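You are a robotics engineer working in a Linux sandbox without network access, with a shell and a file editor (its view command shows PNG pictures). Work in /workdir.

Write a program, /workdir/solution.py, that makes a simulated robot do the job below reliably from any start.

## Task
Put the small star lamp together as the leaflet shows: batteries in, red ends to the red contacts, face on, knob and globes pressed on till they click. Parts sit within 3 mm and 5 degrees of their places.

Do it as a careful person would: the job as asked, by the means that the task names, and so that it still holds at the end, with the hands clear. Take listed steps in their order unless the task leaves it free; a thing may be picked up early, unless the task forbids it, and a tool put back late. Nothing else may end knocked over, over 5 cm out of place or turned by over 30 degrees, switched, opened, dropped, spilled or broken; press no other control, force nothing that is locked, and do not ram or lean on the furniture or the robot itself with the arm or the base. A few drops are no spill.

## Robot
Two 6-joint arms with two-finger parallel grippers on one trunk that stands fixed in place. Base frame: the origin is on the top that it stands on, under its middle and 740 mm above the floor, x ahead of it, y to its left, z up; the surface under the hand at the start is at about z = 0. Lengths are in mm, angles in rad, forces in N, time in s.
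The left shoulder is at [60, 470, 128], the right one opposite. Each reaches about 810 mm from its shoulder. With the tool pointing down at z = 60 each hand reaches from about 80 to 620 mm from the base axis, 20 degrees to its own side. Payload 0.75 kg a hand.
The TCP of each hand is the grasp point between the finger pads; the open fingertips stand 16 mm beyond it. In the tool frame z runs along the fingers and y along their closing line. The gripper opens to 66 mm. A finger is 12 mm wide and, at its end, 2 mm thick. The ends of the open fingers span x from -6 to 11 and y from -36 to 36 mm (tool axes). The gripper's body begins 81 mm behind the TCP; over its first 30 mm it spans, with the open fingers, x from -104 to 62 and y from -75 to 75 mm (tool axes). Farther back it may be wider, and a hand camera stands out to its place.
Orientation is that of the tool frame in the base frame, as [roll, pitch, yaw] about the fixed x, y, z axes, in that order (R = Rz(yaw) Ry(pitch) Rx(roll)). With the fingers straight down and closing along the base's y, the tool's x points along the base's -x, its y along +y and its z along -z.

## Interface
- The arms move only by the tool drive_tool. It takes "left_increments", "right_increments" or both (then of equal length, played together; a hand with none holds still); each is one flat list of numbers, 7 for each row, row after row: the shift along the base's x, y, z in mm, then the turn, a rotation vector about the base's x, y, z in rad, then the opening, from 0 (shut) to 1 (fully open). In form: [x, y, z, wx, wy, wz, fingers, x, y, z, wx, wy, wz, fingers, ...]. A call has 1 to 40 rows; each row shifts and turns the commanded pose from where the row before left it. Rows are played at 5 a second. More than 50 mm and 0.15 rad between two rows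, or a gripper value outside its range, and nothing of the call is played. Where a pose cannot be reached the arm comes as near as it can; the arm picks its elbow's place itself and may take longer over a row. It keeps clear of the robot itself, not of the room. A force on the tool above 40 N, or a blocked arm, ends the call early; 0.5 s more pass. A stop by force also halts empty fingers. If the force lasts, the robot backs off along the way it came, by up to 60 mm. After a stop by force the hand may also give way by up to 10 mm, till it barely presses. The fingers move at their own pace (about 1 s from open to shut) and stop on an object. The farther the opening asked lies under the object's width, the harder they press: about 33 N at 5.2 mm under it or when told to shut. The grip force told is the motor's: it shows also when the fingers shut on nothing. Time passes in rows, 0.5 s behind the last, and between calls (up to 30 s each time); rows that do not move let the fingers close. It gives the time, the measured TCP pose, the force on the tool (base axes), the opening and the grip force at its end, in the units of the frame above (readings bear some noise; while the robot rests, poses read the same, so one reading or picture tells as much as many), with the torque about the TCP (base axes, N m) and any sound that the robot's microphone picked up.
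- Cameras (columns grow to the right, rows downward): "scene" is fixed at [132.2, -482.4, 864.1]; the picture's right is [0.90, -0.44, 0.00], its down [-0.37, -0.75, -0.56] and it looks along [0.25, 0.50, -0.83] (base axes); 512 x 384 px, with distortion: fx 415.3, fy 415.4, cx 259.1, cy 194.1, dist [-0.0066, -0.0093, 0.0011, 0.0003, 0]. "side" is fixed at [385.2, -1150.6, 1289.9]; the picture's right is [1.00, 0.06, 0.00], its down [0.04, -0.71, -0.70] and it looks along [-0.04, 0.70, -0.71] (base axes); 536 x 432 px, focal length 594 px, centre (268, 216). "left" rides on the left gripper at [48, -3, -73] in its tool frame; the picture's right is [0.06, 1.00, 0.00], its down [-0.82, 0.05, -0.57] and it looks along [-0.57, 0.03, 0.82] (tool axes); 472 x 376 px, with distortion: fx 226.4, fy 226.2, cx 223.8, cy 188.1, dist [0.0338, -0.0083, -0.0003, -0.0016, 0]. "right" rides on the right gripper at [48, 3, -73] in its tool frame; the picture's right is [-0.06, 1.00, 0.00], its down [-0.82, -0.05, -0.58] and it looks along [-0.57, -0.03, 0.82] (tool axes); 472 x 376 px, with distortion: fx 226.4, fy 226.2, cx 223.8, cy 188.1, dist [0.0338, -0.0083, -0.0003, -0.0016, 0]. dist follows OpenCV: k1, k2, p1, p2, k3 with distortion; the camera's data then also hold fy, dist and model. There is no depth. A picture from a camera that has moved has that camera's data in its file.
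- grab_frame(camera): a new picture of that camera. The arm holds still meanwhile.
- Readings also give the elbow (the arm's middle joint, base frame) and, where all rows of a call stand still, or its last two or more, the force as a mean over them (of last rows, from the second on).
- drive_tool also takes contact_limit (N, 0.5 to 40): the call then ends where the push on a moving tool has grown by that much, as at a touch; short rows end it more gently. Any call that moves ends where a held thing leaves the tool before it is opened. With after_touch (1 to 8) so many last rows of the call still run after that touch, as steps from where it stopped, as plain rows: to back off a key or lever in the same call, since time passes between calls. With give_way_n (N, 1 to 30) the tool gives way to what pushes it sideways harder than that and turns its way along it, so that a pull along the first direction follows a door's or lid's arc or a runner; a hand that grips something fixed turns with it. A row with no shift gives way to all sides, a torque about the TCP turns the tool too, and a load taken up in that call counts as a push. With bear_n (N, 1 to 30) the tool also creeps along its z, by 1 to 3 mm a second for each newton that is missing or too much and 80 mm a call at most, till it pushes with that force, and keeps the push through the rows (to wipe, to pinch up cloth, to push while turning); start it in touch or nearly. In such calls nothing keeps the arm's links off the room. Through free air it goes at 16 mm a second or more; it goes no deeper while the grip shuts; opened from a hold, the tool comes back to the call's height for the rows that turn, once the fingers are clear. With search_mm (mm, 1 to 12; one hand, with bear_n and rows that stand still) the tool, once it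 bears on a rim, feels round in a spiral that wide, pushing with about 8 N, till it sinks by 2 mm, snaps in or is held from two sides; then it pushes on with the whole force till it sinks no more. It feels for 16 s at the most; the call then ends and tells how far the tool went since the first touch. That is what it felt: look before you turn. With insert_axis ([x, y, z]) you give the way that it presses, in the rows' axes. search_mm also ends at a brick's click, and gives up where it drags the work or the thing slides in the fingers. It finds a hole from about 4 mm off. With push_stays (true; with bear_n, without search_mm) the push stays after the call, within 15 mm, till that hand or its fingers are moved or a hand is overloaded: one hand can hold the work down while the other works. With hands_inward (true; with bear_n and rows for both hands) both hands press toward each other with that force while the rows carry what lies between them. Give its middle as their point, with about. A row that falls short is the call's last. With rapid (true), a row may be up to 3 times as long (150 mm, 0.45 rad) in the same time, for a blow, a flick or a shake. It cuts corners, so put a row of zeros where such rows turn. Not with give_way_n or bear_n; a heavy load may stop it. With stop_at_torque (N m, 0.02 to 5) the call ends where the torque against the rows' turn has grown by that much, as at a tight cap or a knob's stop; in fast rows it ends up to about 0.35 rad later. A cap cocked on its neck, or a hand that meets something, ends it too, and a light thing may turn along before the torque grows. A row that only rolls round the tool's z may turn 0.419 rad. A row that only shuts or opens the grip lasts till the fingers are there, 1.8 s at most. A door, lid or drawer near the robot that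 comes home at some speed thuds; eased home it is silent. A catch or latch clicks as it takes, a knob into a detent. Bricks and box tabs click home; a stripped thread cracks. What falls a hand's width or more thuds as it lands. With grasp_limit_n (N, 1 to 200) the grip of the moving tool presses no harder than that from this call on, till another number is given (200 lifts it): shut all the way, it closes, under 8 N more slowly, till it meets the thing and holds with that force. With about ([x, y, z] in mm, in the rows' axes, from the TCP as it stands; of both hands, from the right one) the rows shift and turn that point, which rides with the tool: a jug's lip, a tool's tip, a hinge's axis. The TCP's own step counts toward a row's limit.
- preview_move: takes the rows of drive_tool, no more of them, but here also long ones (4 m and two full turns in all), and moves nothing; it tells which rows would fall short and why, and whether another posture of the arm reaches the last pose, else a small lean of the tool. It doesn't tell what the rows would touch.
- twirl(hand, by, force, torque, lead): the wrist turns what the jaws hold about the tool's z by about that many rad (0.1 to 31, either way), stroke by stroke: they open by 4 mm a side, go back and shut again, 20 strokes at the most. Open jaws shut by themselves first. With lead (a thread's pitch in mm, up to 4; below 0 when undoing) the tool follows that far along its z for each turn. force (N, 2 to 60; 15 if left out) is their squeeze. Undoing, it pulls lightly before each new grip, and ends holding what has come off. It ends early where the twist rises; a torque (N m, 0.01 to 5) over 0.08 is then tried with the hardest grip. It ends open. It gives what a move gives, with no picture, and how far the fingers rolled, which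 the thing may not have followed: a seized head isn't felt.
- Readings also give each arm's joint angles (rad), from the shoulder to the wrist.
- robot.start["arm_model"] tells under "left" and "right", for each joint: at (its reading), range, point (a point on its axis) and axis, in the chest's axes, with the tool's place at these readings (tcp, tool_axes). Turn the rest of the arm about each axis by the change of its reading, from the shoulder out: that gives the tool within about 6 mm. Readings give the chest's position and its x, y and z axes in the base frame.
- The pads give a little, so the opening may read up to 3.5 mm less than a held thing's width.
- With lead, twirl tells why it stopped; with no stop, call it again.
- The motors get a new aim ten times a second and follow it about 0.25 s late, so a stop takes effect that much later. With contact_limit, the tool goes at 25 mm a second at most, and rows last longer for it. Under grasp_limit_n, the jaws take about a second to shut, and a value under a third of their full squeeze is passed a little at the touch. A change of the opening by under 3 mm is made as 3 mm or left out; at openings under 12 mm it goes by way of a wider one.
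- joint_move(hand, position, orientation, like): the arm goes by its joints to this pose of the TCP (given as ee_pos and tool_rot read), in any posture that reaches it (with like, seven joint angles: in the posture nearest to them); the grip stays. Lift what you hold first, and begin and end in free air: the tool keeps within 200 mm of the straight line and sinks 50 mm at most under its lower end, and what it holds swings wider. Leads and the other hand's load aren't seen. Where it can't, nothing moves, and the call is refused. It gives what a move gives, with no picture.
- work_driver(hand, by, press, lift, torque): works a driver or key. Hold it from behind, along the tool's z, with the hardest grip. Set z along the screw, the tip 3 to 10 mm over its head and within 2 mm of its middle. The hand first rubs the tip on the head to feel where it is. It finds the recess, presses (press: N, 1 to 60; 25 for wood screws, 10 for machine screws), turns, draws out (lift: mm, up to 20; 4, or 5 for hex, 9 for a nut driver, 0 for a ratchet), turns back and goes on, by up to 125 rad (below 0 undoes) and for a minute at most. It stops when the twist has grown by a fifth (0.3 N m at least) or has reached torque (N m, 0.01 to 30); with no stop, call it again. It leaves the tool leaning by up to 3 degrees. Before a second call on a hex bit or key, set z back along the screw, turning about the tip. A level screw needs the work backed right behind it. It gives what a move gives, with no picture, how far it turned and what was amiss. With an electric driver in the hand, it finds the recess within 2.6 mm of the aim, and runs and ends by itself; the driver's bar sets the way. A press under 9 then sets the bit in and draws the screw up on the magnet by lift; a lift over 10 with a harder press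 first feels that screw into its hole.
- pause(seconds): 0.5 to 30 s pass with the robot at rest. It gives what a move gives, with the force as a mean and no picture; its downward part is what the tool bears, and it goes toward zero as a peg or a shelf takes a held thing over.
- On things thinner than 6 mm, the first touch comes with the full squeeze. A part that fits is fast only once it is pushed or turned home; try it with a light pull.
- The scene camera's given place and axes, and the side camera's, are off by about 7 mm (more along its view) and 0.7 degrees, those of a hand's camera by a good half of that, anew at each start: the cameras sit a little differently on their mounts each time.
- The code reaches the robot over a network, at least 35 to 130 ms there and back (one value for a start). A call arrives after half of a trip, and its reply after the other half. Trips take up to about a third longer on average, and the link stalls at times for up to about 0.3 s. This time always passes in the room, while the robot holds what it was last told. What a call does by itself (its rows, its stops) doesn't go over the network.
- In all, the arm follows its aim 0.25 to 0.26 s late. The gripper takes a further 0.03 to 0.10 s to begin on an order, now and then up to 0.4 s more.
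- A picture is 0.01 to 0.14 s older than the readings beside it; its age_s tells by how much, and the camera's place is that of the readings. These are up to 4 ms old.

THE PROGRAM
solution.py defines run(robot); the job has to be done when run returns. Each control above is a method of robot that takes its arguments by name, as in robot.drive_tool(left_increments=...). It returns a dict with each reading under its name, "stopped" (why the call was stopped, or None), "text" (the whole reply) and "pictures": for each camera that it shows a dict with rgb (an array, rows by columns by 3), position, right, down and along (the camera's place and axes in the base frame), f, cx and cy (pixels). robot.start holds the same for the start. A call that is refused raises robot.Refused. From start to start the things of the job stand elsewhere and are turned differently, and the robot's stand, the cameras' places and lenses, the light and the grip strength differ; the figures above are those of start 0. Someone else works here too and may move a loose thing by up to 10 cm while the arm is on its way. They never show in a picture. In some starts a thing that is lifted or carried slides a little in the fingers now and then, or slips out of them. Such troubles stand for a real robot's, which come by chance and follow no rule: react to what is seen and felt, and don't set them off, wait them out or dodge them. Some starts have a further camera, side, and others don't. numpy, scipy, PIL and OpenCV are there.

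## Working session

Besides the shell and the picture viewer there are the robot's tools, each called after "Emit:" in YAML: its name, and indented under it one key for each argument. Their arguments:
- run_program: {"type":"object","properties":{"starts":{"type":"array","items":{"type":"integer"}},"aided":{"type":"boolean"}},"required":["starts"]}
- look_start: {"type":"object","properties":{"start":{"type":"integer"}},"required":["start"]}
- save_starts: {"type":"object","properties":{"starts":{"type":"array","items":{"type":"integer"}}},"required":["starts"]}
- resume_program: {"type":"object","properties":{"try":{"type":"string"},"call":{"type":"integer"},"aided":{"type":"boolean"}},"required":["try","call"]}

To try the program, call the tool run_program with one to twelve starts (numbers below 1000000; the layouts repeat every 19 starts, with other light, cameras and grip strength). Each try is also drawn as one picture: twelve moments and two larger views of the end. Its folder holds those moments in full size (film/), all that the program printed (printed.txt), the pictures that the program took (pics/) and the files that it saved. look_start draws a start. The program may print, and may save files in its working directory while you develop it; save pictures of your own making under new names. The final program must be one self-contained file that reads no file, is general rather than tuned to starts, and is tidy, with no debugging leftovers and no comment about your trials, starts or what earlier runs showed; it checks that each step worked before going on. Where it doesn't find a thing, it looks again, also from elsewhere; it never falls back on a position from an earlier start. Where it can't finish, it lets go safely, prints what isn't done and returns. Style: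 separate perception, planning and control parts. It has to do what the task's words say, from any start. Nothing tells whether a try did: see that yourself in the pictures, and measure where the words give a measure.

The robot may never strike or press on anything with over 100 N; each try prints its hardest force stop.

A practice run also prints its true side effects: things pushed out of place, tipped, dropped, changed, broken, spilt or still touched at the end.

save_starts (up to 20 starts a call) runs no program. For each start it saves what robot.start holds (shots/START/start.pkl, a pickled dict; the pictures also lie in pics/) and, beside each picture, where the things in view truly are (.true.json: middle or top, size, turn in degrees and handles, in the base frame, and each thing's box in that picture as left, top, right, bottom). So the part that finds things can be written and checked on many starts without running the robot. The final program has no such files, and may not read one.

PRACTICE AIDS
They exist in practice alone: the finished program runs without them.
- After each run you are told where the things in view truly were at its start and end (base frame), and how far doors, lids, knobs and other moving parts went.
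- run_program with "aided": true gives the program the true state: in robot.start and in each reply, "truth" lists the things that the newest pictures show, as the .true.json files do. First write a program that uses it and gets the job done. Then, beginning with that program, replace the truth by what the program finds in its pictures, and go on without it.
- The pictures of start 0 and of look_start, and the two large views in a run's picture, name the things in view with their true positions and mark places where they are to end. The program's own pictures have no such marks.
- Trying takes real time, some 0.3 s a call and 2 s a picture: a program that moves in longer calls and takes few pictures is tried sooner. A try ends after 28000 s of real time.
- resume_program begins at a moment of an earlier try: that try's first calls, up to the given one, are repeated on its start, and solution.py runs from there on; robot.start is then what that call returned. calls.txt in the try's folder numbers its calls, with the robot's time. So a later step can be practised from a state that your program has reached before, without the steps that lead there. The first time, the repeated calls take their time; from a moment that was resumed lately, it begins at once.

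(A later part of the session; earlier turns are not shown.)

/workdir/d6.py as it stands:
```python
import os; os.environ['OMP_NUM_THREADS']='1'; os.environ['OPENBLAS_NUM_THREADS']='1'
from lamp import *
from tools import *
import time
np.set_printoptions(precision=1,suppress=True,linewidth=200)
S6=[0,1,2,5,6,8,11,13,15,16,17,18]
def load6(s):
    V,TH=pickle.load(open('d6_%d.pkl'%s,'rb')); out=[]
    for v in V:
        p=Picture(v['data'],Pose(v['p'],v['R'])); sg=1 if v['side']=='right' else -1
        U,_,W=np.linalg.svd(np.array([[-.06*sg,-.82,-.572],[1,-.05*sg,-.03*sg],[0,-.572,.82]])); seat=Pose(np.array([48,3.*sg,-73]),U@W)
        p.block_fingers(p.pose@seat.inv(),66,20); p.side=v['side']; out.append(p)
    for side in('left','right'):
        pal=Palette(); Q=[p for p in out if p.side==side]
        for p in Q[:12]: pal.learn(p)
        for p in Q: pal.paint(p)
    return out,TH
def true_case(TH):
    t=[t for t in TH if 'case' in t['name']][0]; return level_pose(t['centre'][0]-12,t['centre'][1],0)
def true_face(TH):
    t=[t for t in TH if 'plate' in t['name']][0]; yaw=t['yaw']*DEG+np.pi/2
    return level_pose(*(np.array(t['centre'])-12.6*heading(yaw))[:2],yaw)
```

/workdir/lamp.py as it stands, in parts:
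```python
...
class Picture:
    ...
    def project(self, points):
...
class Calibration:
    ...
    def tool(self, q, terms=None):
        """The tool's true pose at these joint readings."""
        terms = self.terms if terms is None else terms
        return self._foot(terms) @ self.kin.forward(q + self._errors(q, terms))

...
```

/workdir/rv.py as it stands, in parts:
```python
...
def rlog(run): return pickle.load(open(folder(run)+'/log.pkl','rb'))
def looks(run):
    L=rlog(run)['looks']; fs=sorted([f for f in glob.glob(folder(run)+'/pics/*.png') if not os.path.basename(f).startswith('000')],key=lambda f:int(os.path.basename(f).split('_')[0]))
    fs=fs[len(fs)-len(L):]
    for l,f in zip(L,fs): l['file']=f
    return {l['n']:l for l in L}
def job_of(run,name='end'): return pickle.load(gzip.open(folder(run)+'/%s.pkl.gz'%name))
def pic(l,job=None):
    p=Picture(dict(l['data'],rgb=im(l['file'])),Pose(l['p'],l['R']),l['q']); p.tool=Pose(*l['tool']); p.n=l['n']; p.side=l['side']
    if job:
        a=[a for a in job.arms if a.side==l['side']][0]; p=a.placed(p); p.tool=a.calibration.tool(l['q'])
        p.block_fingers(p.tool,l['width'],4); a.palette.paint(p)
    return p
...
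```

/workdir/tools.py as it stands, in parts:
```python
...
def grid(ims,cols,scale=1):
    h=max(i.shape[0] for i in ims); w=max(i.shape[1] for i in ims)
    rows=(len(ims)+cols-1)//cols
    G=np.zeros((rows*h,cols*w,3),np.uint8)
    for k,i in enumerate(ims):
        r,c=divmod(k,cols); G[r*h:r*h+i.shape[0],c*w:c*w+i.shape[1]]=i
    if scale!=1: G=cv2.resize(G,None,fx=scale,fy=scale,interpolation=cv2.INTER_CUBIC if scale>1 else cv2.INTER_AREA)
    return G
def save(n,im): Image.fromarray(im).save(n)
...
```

View /workdir/v/b.png

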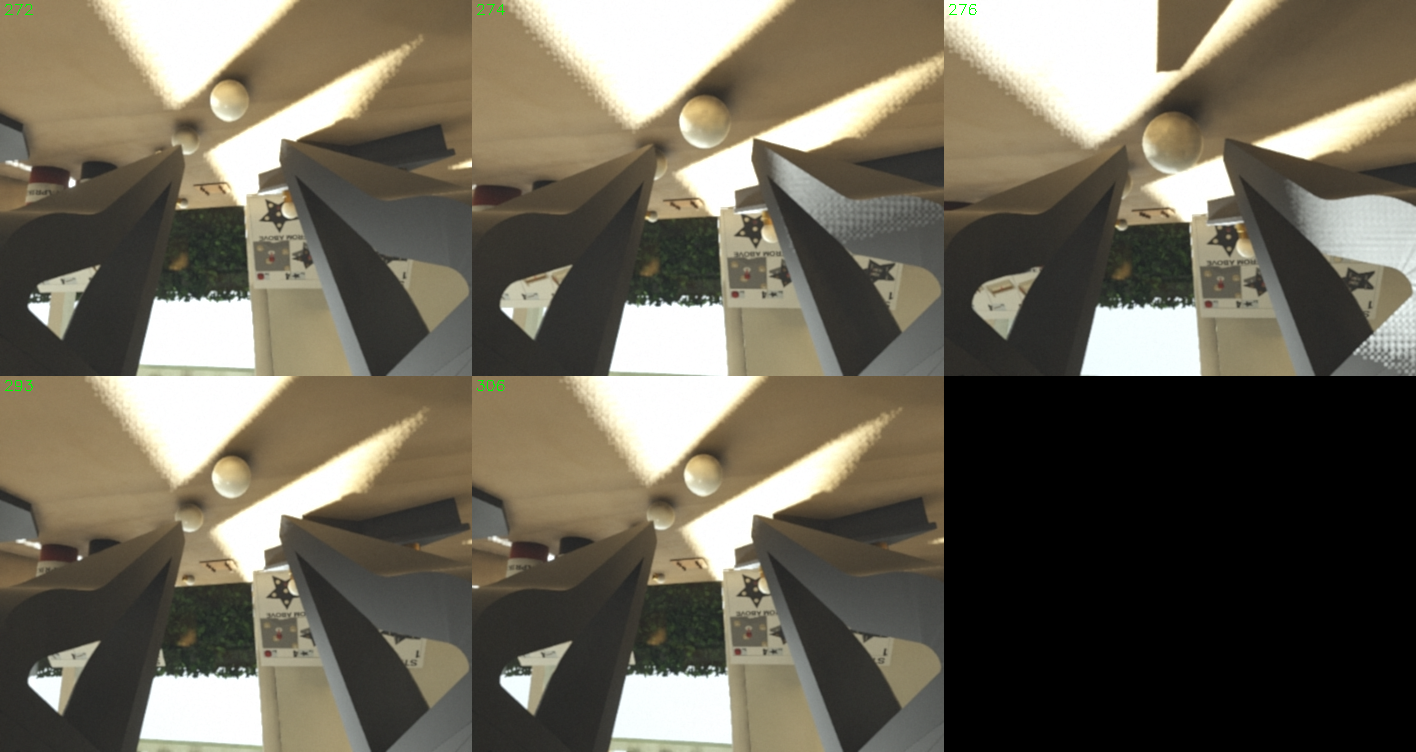

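View /workdir/v/c.png

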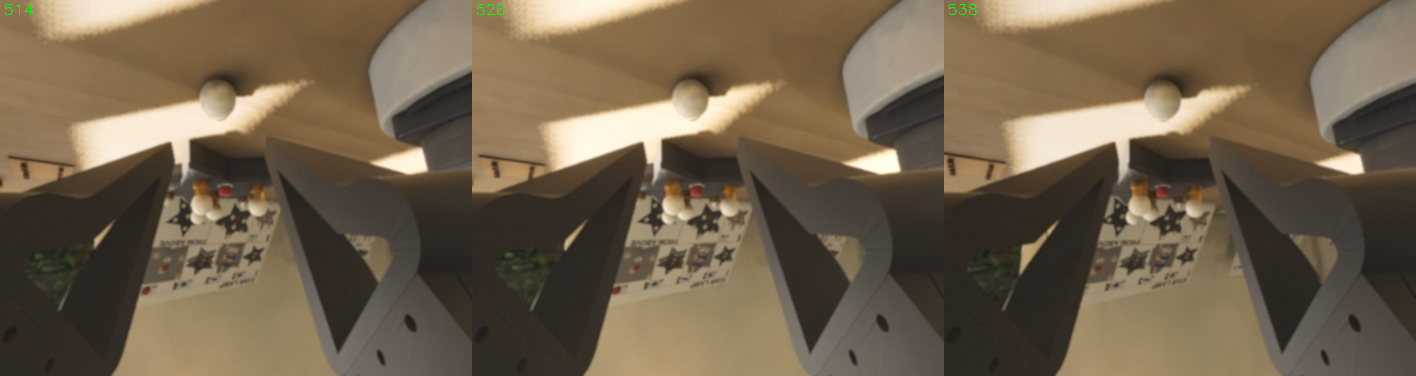

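```bash
cd /workdir && awk '$1>=318 && $1<=445' runs/017_start7/trace.txt | cut -c1-200 | grep -v "hand loose\|lamp \["; echo; grep -n ">>" runs/017_start7/trace.txt | head -8
```

```text
320   settle [-0.7  0.2  0.1] [-0.   0.1  0.3]
324 MOVE g(99,-119,20.2 1.00) right 75/0 o44 c0.0 -> SEAT [236.8   6.3  71.2] 77/0 c0.0
326   track g(99,-119,20.2 0.44) [0.6 0.3 0. ]
328   measure g(100,-119,20.2 0.45) [0.1 0.5 0. ]
330   measure g(99,-118,20.2 0.40) [-0.1  0.   0. ]
334   settle [ 0.2  0.1 -0.1] [ 0.3 -0.3  0.7]
335   fingers 0 25.7
336   hand tight [ 3.8 -0.  10.6] [ 0.7 -0.  -0. ] [ 0.  0. -0.] 0.73
351   settle [0.4 0.7 1.5] [ 0.1 -0.1 -0.2]
355   press above 9.2 False
360   settle [ 0.5 -0.5  0.2] [-0.1  0.   0.2]
364   press above 9.1 False
368   settle [-0.2  0.2 -0.5] [-0.1  0.1 -0. ]
372   press above 8.7 False
377   settle [-0.3 -0.5 -1.1] [-0.2 -0.1 -0. ]
381   press above 9.3 False
391   settle [-0.  -0.8  0.3] [-0.3  0.1 -0.4]
395   press above 9.0 False
399   settle [ 0.3  0.  -0.1] [-0.  -0.1  0.1]
403   press above 8.6 False
403 >> a globe wouldn't go on
415   settle [-0.   0.9  1.2] [ 0.1  0.1 -0. ]
425 survey [  99.9 -119.    20.2] 60 g(335,-319,13.9 L 0.48) g(118,-236,13.9 L 0.47) g(239,-224,13.9 L 0.22) g(539,143,20.2 0.14) g(95,-117,20.2 0.44)
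427 MOVE g(95,-117,20.2 0.44) right 45/0 o44 c0.1 -> SEAT [240.3 -83.3  71.2] 62/0 c0.1
430   track g(95,-117,20.2 0.44) [0.1 0.2 0. ]
432   measure g(95,-117,20.2 0.40) [-0.   0.2  0. ]
434   measure g(95,-117,20.2 0.39) [ 0.2 -0.1  0. ]
436   settle [-0.   0.1  0.6] [-0.2  0.1  0.1]
437   fingers 0 26.1
438   hand tight [ 4.2  0.  10.8] [-0.1  0.  -0. ] [-0.  0. -0.] 0.73
445   settle [-0.4 -0.1  0.4] [-0.2  0.1  0.1]

179:403 >> a globe wouldn't go on
212:477 >> a globe doesn't lie as it did
216:489 >> a globe doesn't lie as it did
220:500 >> a globe doesn't lie as it did
288:642 >> a globe doesn't lie as it did
337:744 >> the fingers missed a globe
340:749 >> a globe doesn't lie as it did
346:762 >> a globe doesn't lie as it did
```

```bash
cd /workdir && cat src/i_arm.py; sed -n 1,60p src/b_shapes.py
```

```text
# ======================================================================
# Control: one arm
# ======================================================================

class Setback(Exception):
    """A step didn't work out; the message says which."""


class Arm:
    """Moves one hand to true poses, making up for the joints' sag and friction."""

    SAG = np.array([0, 0.65, 0.55, 0.38, 0.62, 0]) * DEG            # per unit of lever
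    DRAG = np.array([0.19, 0.25, 0.40, 0.09, 0.07, 0.18]) * DEG     # a sliding joint's lag
    DRAG_BY_LOAD = np.array([0, 0.26, 0, 0, 0, 0]) * DEG
    PLAY = np.array([0.05, 0.06, 0.06, 0.12, 0.08, 0.5]) * DEG      # errors not worth correcting
    STIFFNESS = np.array([43, 265, 227, 10.4, 37, 10.4]) * 1000     # N mm per rad

    def __init__(self, robot, side):
        self.robot, self.side, self.reply = robot, side, robot.start
        self.kin = Kinematics(robot.start["arm_model"][side], np.array(robot.start["chest position"]))
        data = robot.start["pictures"][side]
        u, _, v = np.linalg.svd(np.column_stack([data["right"], data["down"], data["along"]]))
        self.calibration = Calibration(self.kin, self.reading.inv() @ Pose(np.array(data["position"]), u @ v))
        self.palette, self.last_picture, self.mask_margin = Palette(), None, 26
        self.parked = Pose(self.kin.shoulder * [1, 0.92, 0] + [270, 0, 245], DOWN)
        self.snapped = False        # whether a click has been heard since this was cleared
        self.grip = min(1.0, self.width / FULL_OPENING)
        self.way = np.sign(self.kin.levers(self.q).round(1))        # how each joint moved last
        self.aim = self.kin.forward(self.q + self._lead(self.q, 0 * self.way))
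        lean = np.cross(self.aim.R[:, 2], -Z)
        if np.linalg.norm(lean) < 3 * DEG:
            self.aim = self.aim.nudged(np.r_[0, 0, 0, lean])

    @property
    def reading(self):
        return Pose(np.array(self.reply[self.side + "_ee_pos"], float),
                    Rotation.from_euler("xyz", self.reply[self.side + "_tool_rot"]).as_matrix())

    @property
    def q(self):
        """The joint readings, blended from the pose reading and the joints' own."""
        reading = self.reading
        by_pose = self.kin.inverse(reading.p, reading.R)
        own = np.delete(self.reply[self.side + "_joint angles"], 2)
        own = np.where(np.abs(own - by_pose) < np.abs(own + by_pose), own, -own)
        scaled = self.kin.jacobian(by_pose) / np.repeat([0.13, 0.1 * DEG], 3)[:, None]
        trust = np.eye(6) / (0.04 * DEG) ** 2
        return by_pose + np.linalg.solve(scaled.T @ scaled + trust, trust @ wrap(own - by_pose))

    @property
    def pose(self):
        return self.calibration.tool(self.q)

    @property
    def width(self):
        return self.reply[self.side + "_gripper_width"]

    @property
    def force(self):
        return np.array(self.reply.get(self.side + "_mean force", self.reply[self.side + "_force"]))

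    def joints_for(self, pose):
        return self.calibration.readings(pose.p, pose.R)

    def _listen(self, reply):
        self.snapped |= any(sound in str(reply.get("heard")) for sound in ("snap", "click"))

    def look(self):
        reply = self.robot.grab_frame(camera=self.side)
        self._listen(reply)
        data = reply["pictures"][self.side]
        picture = Picture(data, self.pose @ self.calibration.seat(), self.q)
        picture.block_fingers(self.pose, self.width, self.mask_margin)
        self.palette.learn(picture)
        self.palette.paint(picture)
        self.last_picture = picture
        return picture

    def placed(self, picture):
        """One of this hand's pictures, with the camera where the calibration now has it."""
        return picture.moved(self.calibration.tool(picture.joints) @ self.calibration.seat())

    def _lead(self, q, way):
        """How far a joint's aim has to be from where it is to come to rest."""
        levers = self.kin.levers(q)
        return way * (self.DRAG + self.DRAG_BY_LOAD * np.abs(levers)) - self.SAG * levers

    def _play(self, aims, hold):
        """Sends the aim through these poses, then holds it for some rows."""
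        rows = []
        for aim in aims:
            step = self.aim.step_to(aim)
            parts = int(max(np.linalg.norm(step[:3]) / 48, np.linalg.norm(step[3:]) / 0.145)) + 1
            rows += [[*step / parts, self.grip]] * parts
            self.aim = aim
        rows += [[0, 0, 0, 0, 0, 0, self.grip]] * hold
        for first in range(0, len(rows), 40):
            self.reply = self.robot.drive_tool(**{self.side + "_increments": np.ravel(rows[first:first + 40]).tolist()})
            self._listen(self.reply)
            if self.reply["stopped"] or "out of reach" in self.reply["text"]:
                self.aim = self.kin.forward(self.q + self._lead(self.q, 0 * self.way))
                raise Setback(f"the {self.side} arm was stopped: {self.reply['stopped'] or 'out of reach'}")

    def can_reach(self, poses):
        """Whether the robot itself finds that the hand can go through these poses."""
        joints = [self.q] + [self.joints_for(pose) for pose in poses]
        aims = [self.aim] + [self.kin.forward(a + share * (b - a)) for a, b in zip(joints, joints[1:])
                             for share in (0.25, 0.5, 0.75, 1)]
        rows = [[*a.step_to(b), self.grip] for a, b in zip(aims, aims[1:])]
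        reply = self.robot.preview_move(**{self.side + "_increments": np.ravel(rows).tolist()})
        return "every row is in reach" in reply["text"]

    def follow(self, path, hold=2, afresh=False):
        """Takes the joints along a path of readings; unless afresh, the present lag is carried on."""
        last = self.q
        bias = 0 if afresh else wrap(self.kin.inverse(self.aim.p, self.aim.R) - last) - self._lead(last, self.way)
        aims = []
        for q in path:
            self.way = np.where(np.abs(q - last) > 0.04 * DEG, np.sign(q - last), self.way)
            last = np.where(np.abs(q - last) > 0.04 * DEG, q, last)
            aims.append(self.kin.forward(last + self._lead(last, self.way) + bias))
        self._play(aims, hold)

    def joint_path(self, start, end, stride=36.0):
        a, b = self.kin.forward(start), self.kin.forward(end)
        turned = max(np.abs(end - start).max(), np.linalg.norm(a.step_to(b)[3:]))
        count = int(max(np.linalg.norm(b.p - a.p) / stride, turned / (stride * 0.0033))) + 1
        return start + np.linspace(0, 1, count + 1)[1:, None] * (end - start)

    def straight_path(self, start, end, stride=20.0):
        step = start.step_to(end)
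        count = int(max(np.linalg.norm(step[:3]) / stride, np.linalg.norm(step[3:]) / (stride * 0.005))) + 1
        return np.array([self.joints_for(start.nudged(step * k / count)) for k in range(1, count + 1)])

    def swing(self, q, hold=2):
        self.follow(self.joint_path(self.q, q), hold, afresh=True)

    def slide(self, pose, stride=20.0, hold=2):
        self.follow(self.straight_path(self.pose, pose, stride), hold)

    def settle(self, pose, across=0.8, along=1.5, tries=7):
        """Corrects the position until it is this near across and along the vertical."""
        for _ in range(tries):
            miss = self.pose.step_to(pose)
            if np.hypot(*miss[:2]) < across and abs(miss[2]) < along and np.linalg.norm(miss[3:]) < 1.3 * DEG:
                return
            q = self.q
            step = self.joints_for(pose) - q
            self.follow([q + 0.85 * step * (np.abs(step) > self.PLAY)], 3)

    def set_fingers(self, opening):
        grip = float(np.clip(opening / FULL_OPENING, 0, 1))
        if grip != self.grip:
            self.grip = grip
            self._play([], 3)

    def press(self, home, trial):
        """Presses straight down, harder and harder, until a click or until it is clear that none will come.

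        home is the height that the tool should reach; trial is the force, in N, that should get it nearly there.
        """
        aim = self.kin.inverse(self.aim.p, self.aim.R)
        give = self.kin.jacobian(self.q)[:3].T @ -Z / self.STIFFNESS
        for force in (7, 15, 20, 25, 30, 35, 40, 45):
            self._play([self.kin.forward(aim + force * give)], 3)
            if self.snapped or self.force[2] > 31 or (force >= trial and self.pose.p[2] > home + 4.5):
                break
        above = self.pose.p[2] - home
        self._play([self.kin.forward(aim + 3 * give)], 2)
        return above


# ======================================================================
# Perception: the shapes of the things, each in its own frame
# ======================================================================

POSTS = np.vstack([np.zeros(3), 76 * heading(np.arange(5) * 72 * DEG)])
POST_RADIUS, POST_TOP = 4.75, 58.4
CASE_STAR, CASE_TOP, CASE_WALL = (127.7, 61.75), 30.0, 3.45
HOLDERS = np.array([[-21.0, 0, 17], [21.0, 0, 17]])      # a seated battery's middle; it lies along y
SPINDLE, SPINDLE_TOP = np.array([-43.0, 0, 0]), 45.5
FACE_STAR, FACE_TOP = (132.0, 64.6), 8.3
COLLAR_RADIUS, COLLAR_BORE, COLLAR_TOP = 11.2, 5.55, 20.2
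RING_RADIUS, RING_BORE = 11.7, 4.0
BATTERY_RADIUS, BATTERY_HALF, BATTERY_BAND = 7.0, 25.0, 12.0    # along x; red from the band to +x
KNOB_RADIUS, KNOB_HALF = 9.0, 7.0
BALL_RADIUS, CAP_RADIUS, CAP_END = 13.9, 9.0, 20.2      # origin in the ball, the cap toward -z
KNOB_SEAT, GLOBE_SEAT = 45.3, 71.2                      # heights of their origins on the lamp
CARD_HALF = np.array([42.0, 35, 4])                     # the batteries' card: half length, half width, top
CARD_PEGS = np.array([[x, y, 9.0] for x in (-32, -13, 13, 32) for y in (-20, 20)])
GLOBE_TILT = 77 * DEG                                   # of a globe that lies on the table

# One open finger in the tool frame: the tip's two corners and the roots of its two long edges.
FINGER = np.array([[8.74, 33.14, 16.88], [-1.19, 32.71, 15.85], [-25.1, 39.4, -50], [19.0, 56.3, -35]])
FULL_OPENING = 66.0


def joined(*edges):
    """Edges are pairs of points and tangents."""
    return tuple(np.concatenate(part) for part in zip(*edges))


def kept(edges, keep):
    return edges[0][keep], edges[1][keep]


def segments(starts, ends, count):
    along = np.linspace(0.06, 0.94, count)[:, None]
    starts, ends = np.atleast_2d(starts), np.atleast_2d(ends)
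    return (starts[:, None] + (ends - starts)[:, None] * along).reshape(-1, 3), \
        np.repeat(unit(ends - starts), count, 0)


def circles(centres, radius, count):
    angles = np.arange(count) * 2 * np.pi / count
    centres = np.atleast_2d(centres)
    return (centres[:, None] + radius * heading(angles)).reshape(-1, 3), \
        np.tile(heading(angles + np.pi / 2), (len(centres), 1))


def facing(eye, edges):
    """How squarely the upright face under a counter-clockwise edge looks at the eye."""
    return np.sum(np.cross(edges[1], Z) * unit(eye - edges[0]), -1)


def flanks(eye, feet, radius, low, high, count):
    """The two outline edges of upright cylinders."""
    feet = np.atleast_2d(feet)
    sight = eye - feet
    swing = np.arccos(np.minimum(radius / np.hypot(sight[:, 0], sight[:, 1]), 1))
```

```bash
cd /workdir && awk '$1>=336 && $1<=372' runs/017_start7/trace.txt | cut -c1-200; echo ...; awk '$1>=735' runs/017_start7/trace.txt | cut -c1-200 | grep -v "hand loose" | head -120; python3 rv.py 017_start7 336 343 345 357 366 374
```

```text
336   hand tight [ 3.8 -0.  10.6] [ 0.7 -0.  -0. ] [ 0.  0. -0.] 0.73
336   hand loose [ 4.1  0.  10.1] [ 0.3  0.  -0.5] [ 0.7 -7.4  0. ] 1.00
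341   hand loose [4.4 0.  9.3] [ 0.3  0.  -0.7] [ 0.1 -0.4  0. ] 0.94
341   lamp [ 0.1 -0.1 -0. ] 0.1 0.66 134
341   lamp [ 0.1 -0.1 -0. ] 0.1 0.68 134
343   hand loose [ 4.6  0.1 10.1] [0.2 0.  0.8] [0. 0. 0.] 0.88
343   lamp [-0.2 -0.2  0. ] 0.0 0.58 69
343   lamp [-0.2 -0.2  0. ] -0.0 0.57 69
351   settle [0.4 0.7 1.5] [ 0.1 -0.1 -0.2]
355   press above 9.2 False
357   hand loose [ 4.5  0.1 10.1] [-0.  0. -0.] [-0. -0. -0.] 0.88
357   lamp [ 0.1  0.4 -0. ] 0.2 0.60 60
357   lamp [ 0.1  0.4 -0. ] 0.2 0.58 60
360   settle [ 0.5 -0.5  0.2] [-0.1  0.   0.2]
364   press above 9.1 False
366   hand loose [ 4.5  0.1 10.2] [-0.  0.  0.] [-0.  0. -0.] 0.94
366   lamp [ 0.3 -0.1 -0.1] -0.1 0.62 55
366   lamp [ 0.3 -0.  -0.1] -0.1 0.60 55
368   settle [-0.2  0.2 -0.5] [-0.1  0.1 -0. ]
372   press above 8.7 False
...
735   track g(162,-149,20.2 0.21) [-0.6  4.8  0. ]
737   measure g(161,-148,20.2 0.16) [-1.2  1.1  0. ]
739   measure g(160,-146,20.2 0.19) [-0.9  1.1  0. ]
742   settle [ 0.1 -0.7 -0.4] [-0.3  0.1 -0.1]
743   fingers 0 0.0
744 >> the fingers missed a globe
747 MOVE g(160,-146,20.2 0.18) right 165/7 o44 c0.2 -> SEAT [320.5  36.1  71.2] -163/7 c0.6
749   track g(167,-149,20.2 0.30) [ 7.5 -2.6  0. ]
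749 >> a globe doesn't lie as it did
756 survey [ 167.8 -149.6   20.2] 60 g(194,-184,20.2 0.15)
758 MOVE g(194,-184,20.2 0.15) right 135/7 o44 c0.2 -> SEAT [320.5  36.1  71.2] 61/8 c0.3
760   track g(194,-183,20.2 0.15) [0.3 1.5 0. ]
762   measure g(195,-183,20.2 0.04) [ 1.2 -0.4  0. ]
762   track None 
762 >> a globe doesn't lie as it did
771 survey [ 194.7 -183.5   20.2] 150 g(319,-185,13.9 L 0.32)
773 MOVE g(319,-185,13.9 L 0.32) right -160/27 o42 c1.8 -> put [ 70.  -90.   20.2] 45/49 c16.2
775   track g(318,-185,13.9 L 0.32) [-0.2 -0.1  0. ]
777   measure g(318,-185,13.9 L 0.33) [0.  0.2 0. ]
779   measure g(318,-185,13.9 L 0.46) [ 0. -0.  0.]
783   settle [-0.5 -0.3  0.3] [ 0.4  0.3 -0.6]
784   fingers 0 26.1
785   hand tight [ 4.2 -0.  11.5] [ 0.3 -0.   0.1] [ 0.  0. -0.] 0.56
786   route right 3
792   settle [ 1.3 -1.2  0.5] [ 0.3 -0.2  0.4]
796 MOVE g(71,-91,20.2 1.00) right -45/7 o44 c0.6 -> SEAT [320.5  36.1  71.2] -163/7 c0.9
799   track g(71,-90,20.2 0.46) [0.2 0.2 0. ]
801   measure g(71,-90,20.2 0.43) [-0.2  0.1  0. ]
803   measure g(71,-90,20.2 0.34) [ 0.2 -0.1  0. ]
807   settle [0.2 0.3 0.4] [ 0.1 -0.2  0. ]
808   fingers 0 25.7
809   hand tight [ 3.1  0.1 10.6] [0.8 0.1 0.1] [-0. -0.  0.] 1.00
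814   lamp [-0.3 -0.5 -0.1] 0.4 0.62 110
814   lamp [-0.3 -0.5 -0.1] 0.4 0.63 111
816   lamp [ 0.1 -0.3 -0.2] 0.1 0.60 96
816   lamp [ 0.1 -0.3 -0.2] 0.1 0.59 96
817   settle [-0.3 -0.4 -1. ] [ 0.  -0.1  0.3]
821   press above 7.9 False
823   lamp [ 0.   0.1 -0.1] 0.0 0.61 96
823   lamp [-0.   0.1 -0. ] -0.0 0.62 96
824   settle [-0.2 -0.1  0.6] [0.3 0.  0.2]
828   press above 7.8 False
830   lamp [ 0.1 -0.2 -0. ] -0.0 0.66 96
830   lamp [ 0.1 -0.2 -0. ] -0.0 0.66 96
832   settle [-0.2 -0.3  0.1] [-0.1 -0.1  0.1]
836   press above 7.4 False
838   lamp [-0.   0.1 -0. ] 0.1 0.62 98
838   lamp [-0.1  0.1 -0.1] 0.1 0.63 98
840   settle [-0.  -0.4  0.8] [-0.1 -0.1  0. ]
844   press above 7.7 False
846   lamp [-0.1 -0.1 -0.1] -0.0 0.62 96
846   lamp [-0.1 -0.  -0.1] -0.0 0.64 96
847   settle [ 0.2  0.3 -0.2] [-0.1  0.2  0.1]
851   press above 7.6 False
853   lamp [ 0.  -0.  -0.1] -0.0 0.61 96
853   lamp [ 0.  -0.  -0.1] -0.0 0.61 96
859   settle [ 0.1 -0.6 -0.6] [-0.5  0.2  0.1]
869   press above -0.8 False
879   settle [-0.5  0.5 -0.6] [-0.2 -0.1  0.3]
888   press above -0.7 False
889 >> a globe didn't click
899 survey [315.3  32.2  82.3] 130
953 survey [299.2 -37.8   0. ] 600 g(131,-559,20.2 0.15)
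953 >> no globe was found that can be taken
953 >> no globe was found that can be taken
953 >> no globe was found that can be taken
953 >> no globe was found that can be taken
953 >> no globe was found that can be taken
953 >> no globe was found that can be taken
953 >> no globe was found that can be taken
953 >> no globe was found that can be taken
953 >> no globe was found that can be taken
953 >> no globe was found that can be taken
953 >> no globe was found that can be taken
953 >> no globe was found that can be taken
953 >> no globe was found that can be taken
953 >> no globe was found that can be taken
953 >> no globe was found that can be taken
956 >> not done: globe
```

View /workdir/v/a.png

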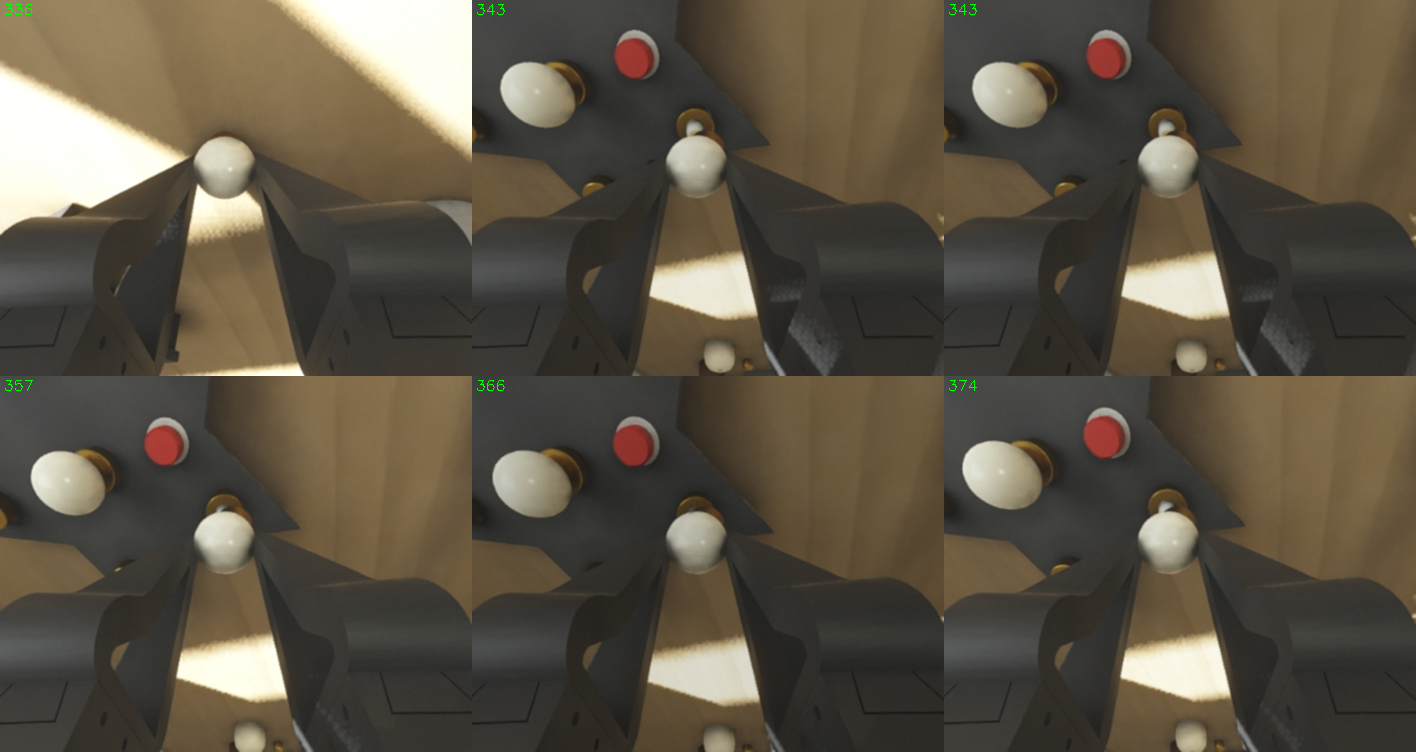

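```bash
cd /workdir && cat > t1.py <<'E'
import sys
from rv import *
run=sys.argv[1]; job=job_of(run); L=looks(run); out=[]
for n in map(int,sys.argv[2:]):
    n=min(L,key=lambda k:abs(k-n)); p=pic(L[n],job); c=p.project(p.tool(np.array([4,0,22.])))
    k=45; size=360; M=np.array([[size/2/k,0,size/2-c[0]*size/2/k],[0,size/2/k,size/2-c[1]*size/2/k]])
    a=cv2.warpAffine(p.rgb,M,(size,size),flags=cv2.INTER_CUBIC)
    a=np.uint8(255*(a/255.)**0.7)
    cv2.putText(a,str(n),(3,14),0,0.5,(0,255,0),1); out.append(a)
save('v/a.png',grid(out,4))
E
python3 t1.py 017_start7 336 341 343 357 438 442 444 809 814 816 823 853; grep -n "MOVE\|press\|hand tight" runs/017_start7/trace.txt | cut -c1-150 | sed -n 1,80p | grep -A3 "SEAT" | grep -v "^--" | head -70
```

```text
21:102 MOVE b(220,-296,7.0 0.32) right 130/12 o66 c3.6 -> SEAT [281.1 -30.2  17. ] -179/0 c3.8
27:111   hand tight [ 3.5 -1.  15.4] [ 0.2 -1.   0. ] [-0.3  0.  -0. ] 1.00
40:132   press above -0.5 True
41:135 MOVE b(492,-216,7.0 0.42) right 62/36 o66 c3.0 -> SEAT [323.  -29.7  17. ] 0/0 c3.1
47:152   hand tight [ 1.7  1.1 17.8] [0.2 1.1 0.3] [ 0.9 -0.   0.5] 0.97
61:180   press above -0.6 True
62:185 MOVE f(248,245,-1.2 0.63) left -45/9 o40 c0.1 -> SEAT [301.4 -31.5  30. ] -74/9 c0.3
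70:197   hand tight [ 5.4  0.2 27.4] [0.  0.2 0.2] [ 0.1 -0.   0. ] 0.75
81:213 MOVE k(508,-294,7.0 0.25) right 14/0 o36 c0.0 -> SEAT [258.6 -33.4  45.3] 60/0 c0.0
87:229   hand tight [ 7.8  0.3 17. ] [0.6 0.3 0. ] [-0. -0.  0.] 0.60
98:246   press above -2.7 True
100:251 MOVE g(4,-266,13.9 L 0.47) right 88/27 o42 c1.0 -> put [ 190.  -180.    20.2] 131/50 c16.8
111:272 MOVE g(189,-180,20.2 1.00) right 75/0 o44 c0.0 -> SEAT [301.5 -33.   71.2] 60/0 c0.0
117:283   hand tight [ 3.1 -0.  10.5] [-0.4 -0.  -0. ] [0. 0. 0.] 0.73
127:295   press above -0.8 True
128:299 MOVE g(84,-173,13.9 L 0.46) right -131/35 o42 c1.9 -> put [ 100.  -120.    20.2] 15/43 c11.7
138:324 MOVE g(99,-119,20.2 1.00) right 75/0 o44 c0.0 -> SEAT [236.8   6.3  71.2] 77/0 c0.0
144:336   hand tight [ 3.8 -0.  10.6] [ 0.7 -0.  -0. ] [ 0.  0. -0.] 0.73
153:355   press above 9.2 False
158:364   press above 9.1 False
183:427 MOVE g(95,-117,20.2 0.44) right 45/0 o44 c0.1 -> SEAT [240.3 -83.3  71.2] 62/0 c0.1
189:438   hand tight [ 4.2  0.  10.8] [-0.1  0.  -0. ] [-0.  0. -0.] 0.73
199:450   press above -0.3 True
200:454 MOVE g(335,-319,13.9 L 0.48) right 174/17 o35 c21.0 -> put [  40.  -120.    13.9] 0/16 c44.7
232:535 MOVE g(69,-120,20.2 1.00) right -45/0 o44 c0.2 -> SEAT [375.4 -33.6  71.2] 62/0 c0.2
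238:550   hand tight [ 3.7 -0.  10.4] [ 0.5 -0.  -0. ] [0. 0. 0.] 0.75
248:565   press above -0.9 True
249:569 MOVE g(239,-224,13.9 L 0.22) right 127/27 o42 c9.7 -> put [ 280.  -240.    20.2] 8/50 c21.5
259:590 MOVE g(279,-240,20.2 1.00) right 45/0 o44 c0.0 -> SEAT [ 325.1 -108.6   71.2] 61/0 c0.0
265:604   hand tight [ 3.9  0.6 10.1] [0.8 0.6 0. ] [ 0.  0. -0.] 0.57
275:617   press above 1.2 True
276:621 MOVE g(118,-236,13.9 L 0.47) right 88/0 o42 c0.0 -> put [ 160.  -210.    13.9] 28/0 c21.2
314:702 MOVE g(71,-119,20.2 1.00) right -59/0 o44 c0.3 -> SEAT [235.8   6.   71.2] 136/0 c0.4
320:716   hand tight [ 4.   0.2 10.9] [ 0.6  0.2 -0. ] [-0. -0. -0.] 0.65
330:729   press above -0.9 True
331:733 MOVE g(163,-153,20.2 0.18) right -30/7 o44 c0.3 -> SEAT [320.5  36.1  71.2] 61/7 c0.4
338:747 MOVE g(160,-146,20.2 0.18) right 165/7 o44 c0.2 -> SEAT [320.5  36.1  71.2] -163/7 c0.6
342:758 MOVE g(194,-184,20.2 0.15) right 135/7 o44 c0.2 -> SEAT [320.5  36.1  71.2] 61/8 c0.3
348:773 MOVE g(319,-185,13.9 L 0.32) right -160/27 o42 c1.8 -> put [ 70.  -90.   20.2] 45/49 c16.2
354:785   hand tight [ 4.2 -0.  11.5] [ 0.3 -0.   0.1] [ 0.  0. -0.] 0.56
359:796 MOVE g(71,-91,20.2 1.00) right -45/7 o44 c0.6 -> SEAT [320.5  36.1  71.2] -163/7 c0.9
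365:809   hand tight [ 3.1  0.1 10.6] [0.8 0.1 0.1] [-0. -0.  0.] 1.00
374:821   press above 7.9 False
379:828   press above 7.8 False
```

View /workdir/v/a.png

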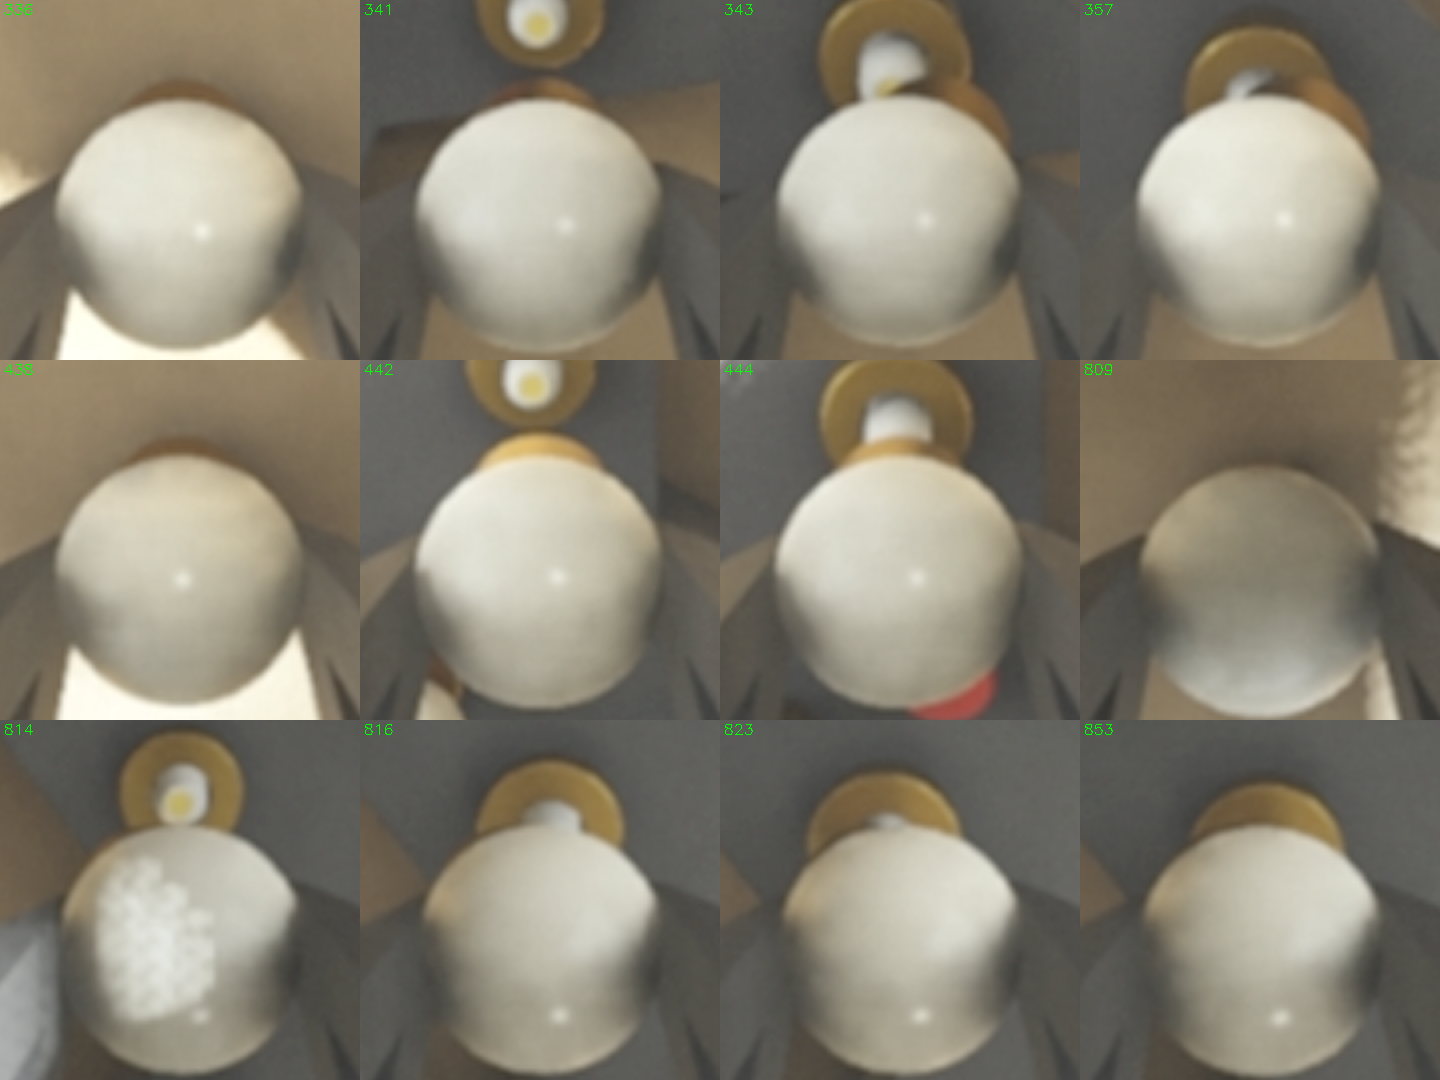

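```bash
cd /workdir && python3 - <<'E'
from rv import *
lg=rlog('017_start7')['log']
for n,name,kw,r in lg:
    if 859<=n<=872 or 879<=n<=889 or 445<=n<=452 or 612<=n<=618:
        print(n,name,r.get('right_ee_pos'),r.get('right_mean force',r.get('right_force')),r.get('right_gripper_width'),r.get('heard'))
E
ls runs/017_start7 runs/017_start7/film; python3 rv.py 017_start7 890 892 894 896 898 899
```

```text
445 drive_tool [240.8, -79.5, 93.9] [0.19, 0.48, 1.68] 26.1 None
446 drive_tool [241.6, -78.1, 84.4] [0.22, -0.08, 2.33] 26.1 None
447 drive_tool [241.8, -78.9, 82.3] [0.8, 2.15, 9.35] 26.1 None
448 drive_tool [241.7, -79.1, 82.1] [-0.54, 1.39, 15.64] 26.1 None
449 drive_tool [241.5, -78.4, 81.3] [0.28, 2.47, 21.16] 26.1 snap
450 drive_tool [241.3, -78.8, 81.4] [-0.71, -1.16, 2.25] 26.1 None
451 drive_tool [240.7, -80.1, 79.6] [0.11, 0.78, 1.18] 44.1 None
452 drive_tool [240.4, -79.1, 124.6] [0.75, 0.78, -2.6] 44.1 None
612 drive_tool [326.3, -103.8, 90.9] [0.63, 0.56, 1.37] 26.1 None
613 drive_tool [326.5, -104.9, 85.5] [-0.44, -0.46, 3.09] 26.1 None
614 drive_tool [326.1, -105.5, 81.8] [0.57, 1.49, 9.59] 26.1 None
615 drive_tool [326.1, -105.5, 81.6] [0.26, 1.2, 15.78] 26.1 None
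616 drive_tool [326.5, -105.4, 80.9] [0.1, 1.05, 18.4] 26.1 snap
617 drive_tool [326.6, -105.3, 81.0] [-1.78, -1.08, 5.98] 26.1 None
618 drive_tool [326.5, -105.6, 79.6] [-0.22, 0.29, 2.37] 44.1 None
859 drive_tool [315.8, 31.3, 93.6] [-3.61, -8.22, -1.24] 25.4 None
860 drive_tool [314.7, 31.6, 90.2] [1.14, 1.57, -0.53] 25.4 None
861 drive_tool [316.3, 29.7, 86.0] [5.39, 7.58, 3.73] 25.4 None
862 drive_tool [313.9, 28.8, 82.7] [3.79, 5.5, 6.46] 25.4 None
863 drive_tool [313.9, 28.8, 82.6] [2.64, 2.06, 10.17] 25.4 None
864 drive_tool [313.9, 28.8, 82.6] [3.65, 2.88, 14.75] 25.4 None
865 drive_tool [314.0, 28.8, 82.5] [2.91, 0.72, 18.38] 25.4 None
866 drive_tool [314.0, 28.7, 82.5] [4.99, 4.52, 24.08] 25.4 None
867 drive_tool [313.8, 28.6, 82.4] [1.89, -2.03, 24.96] 25.4 None
868 drive_tool [312.9, 28.6, 81.8] [4.28, 2.75, 28.95] 25.7 None
869 drive_tool [313.0, 29.5, 84.6] [-2.56, -6.99, -2.02] 25.4 None
870 drive_tool [313.5, 31.0, 87.1] [-2.23, -5.43, -1.81] 43.7 None
871 drive_tool [308.9, 30.9, 122.4] [0.73, 1.43, -2.57] 43.7 None
872 drive_tool [308.8, 31.4, 123.5] [1.42, 3.6, -1.93] 9.0 None
879 drive_tool [314.0, 33.9, 112.4] [-3.25, -7.86, -1.76] 9.0 None
880 drive_tool [313.0, 33.7, 103.5] [3.74, 8.93, 0.52] 9.0 None
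881 drive_tool [310.7, 32.8, 102.5] [1.74, 4.34, 1.09] 9.0 None
882 drive_tool [310.4, 31.0, 100.5] [-0.46, -1.27, 6.58] 9.0 None
883 drive_tool [309.8, 30.3, 99.8] [1.19, 1.09, 9.88] 9.0 None
884 drive_tool [309.0, 29.6, 99.8] [0.42, -0.29, 14.21] 9.0 None
885 drive_tool [308.7, 29.4, 99.8] [3.16, 5.18, 20.95] 9.0 None
886 drive_tool [308.6, 29.2, 99.7] [1.07, 1.34, 23.99] 9.0 None
887 drive_tool [308.5, 29.3, 99.6] [4.75, 7.63, 32.12] 9.0 None
888 drive_tool [310.9, 29.7, 101.3] [2.8, 6.25, 1.3] 9.4 None
889 drive_tool [312.7, 32.0, 140.0] [-4.55, -9.5, -2.6] 9.0 None
runs/017_start7:
__pycache__
calls.txt
end.pkl.gz
film
film.png
lamp.py
log.pkl
pics
printed.txt
solution.py
survey1.pkl.gz
survey10.pkl.gz
survey2.pkl.gz
survey3.pkl.gz
survey4.pkl.gz
survey5.pkl.gz
survey6.pkl.gz
survey7.pkl.gz
survey8.pkl.gz
survey9.pkl.gz
trace.txt

runs/017_start7/film:
00_0s.png
01_44s.png
02_106s.png
03_158s.png
04_251s.png
05_345s.png
06_534s.png
07_734s.png
08_912s.png
09_1074s.png
10_1325s.png
11_1501s.png
```

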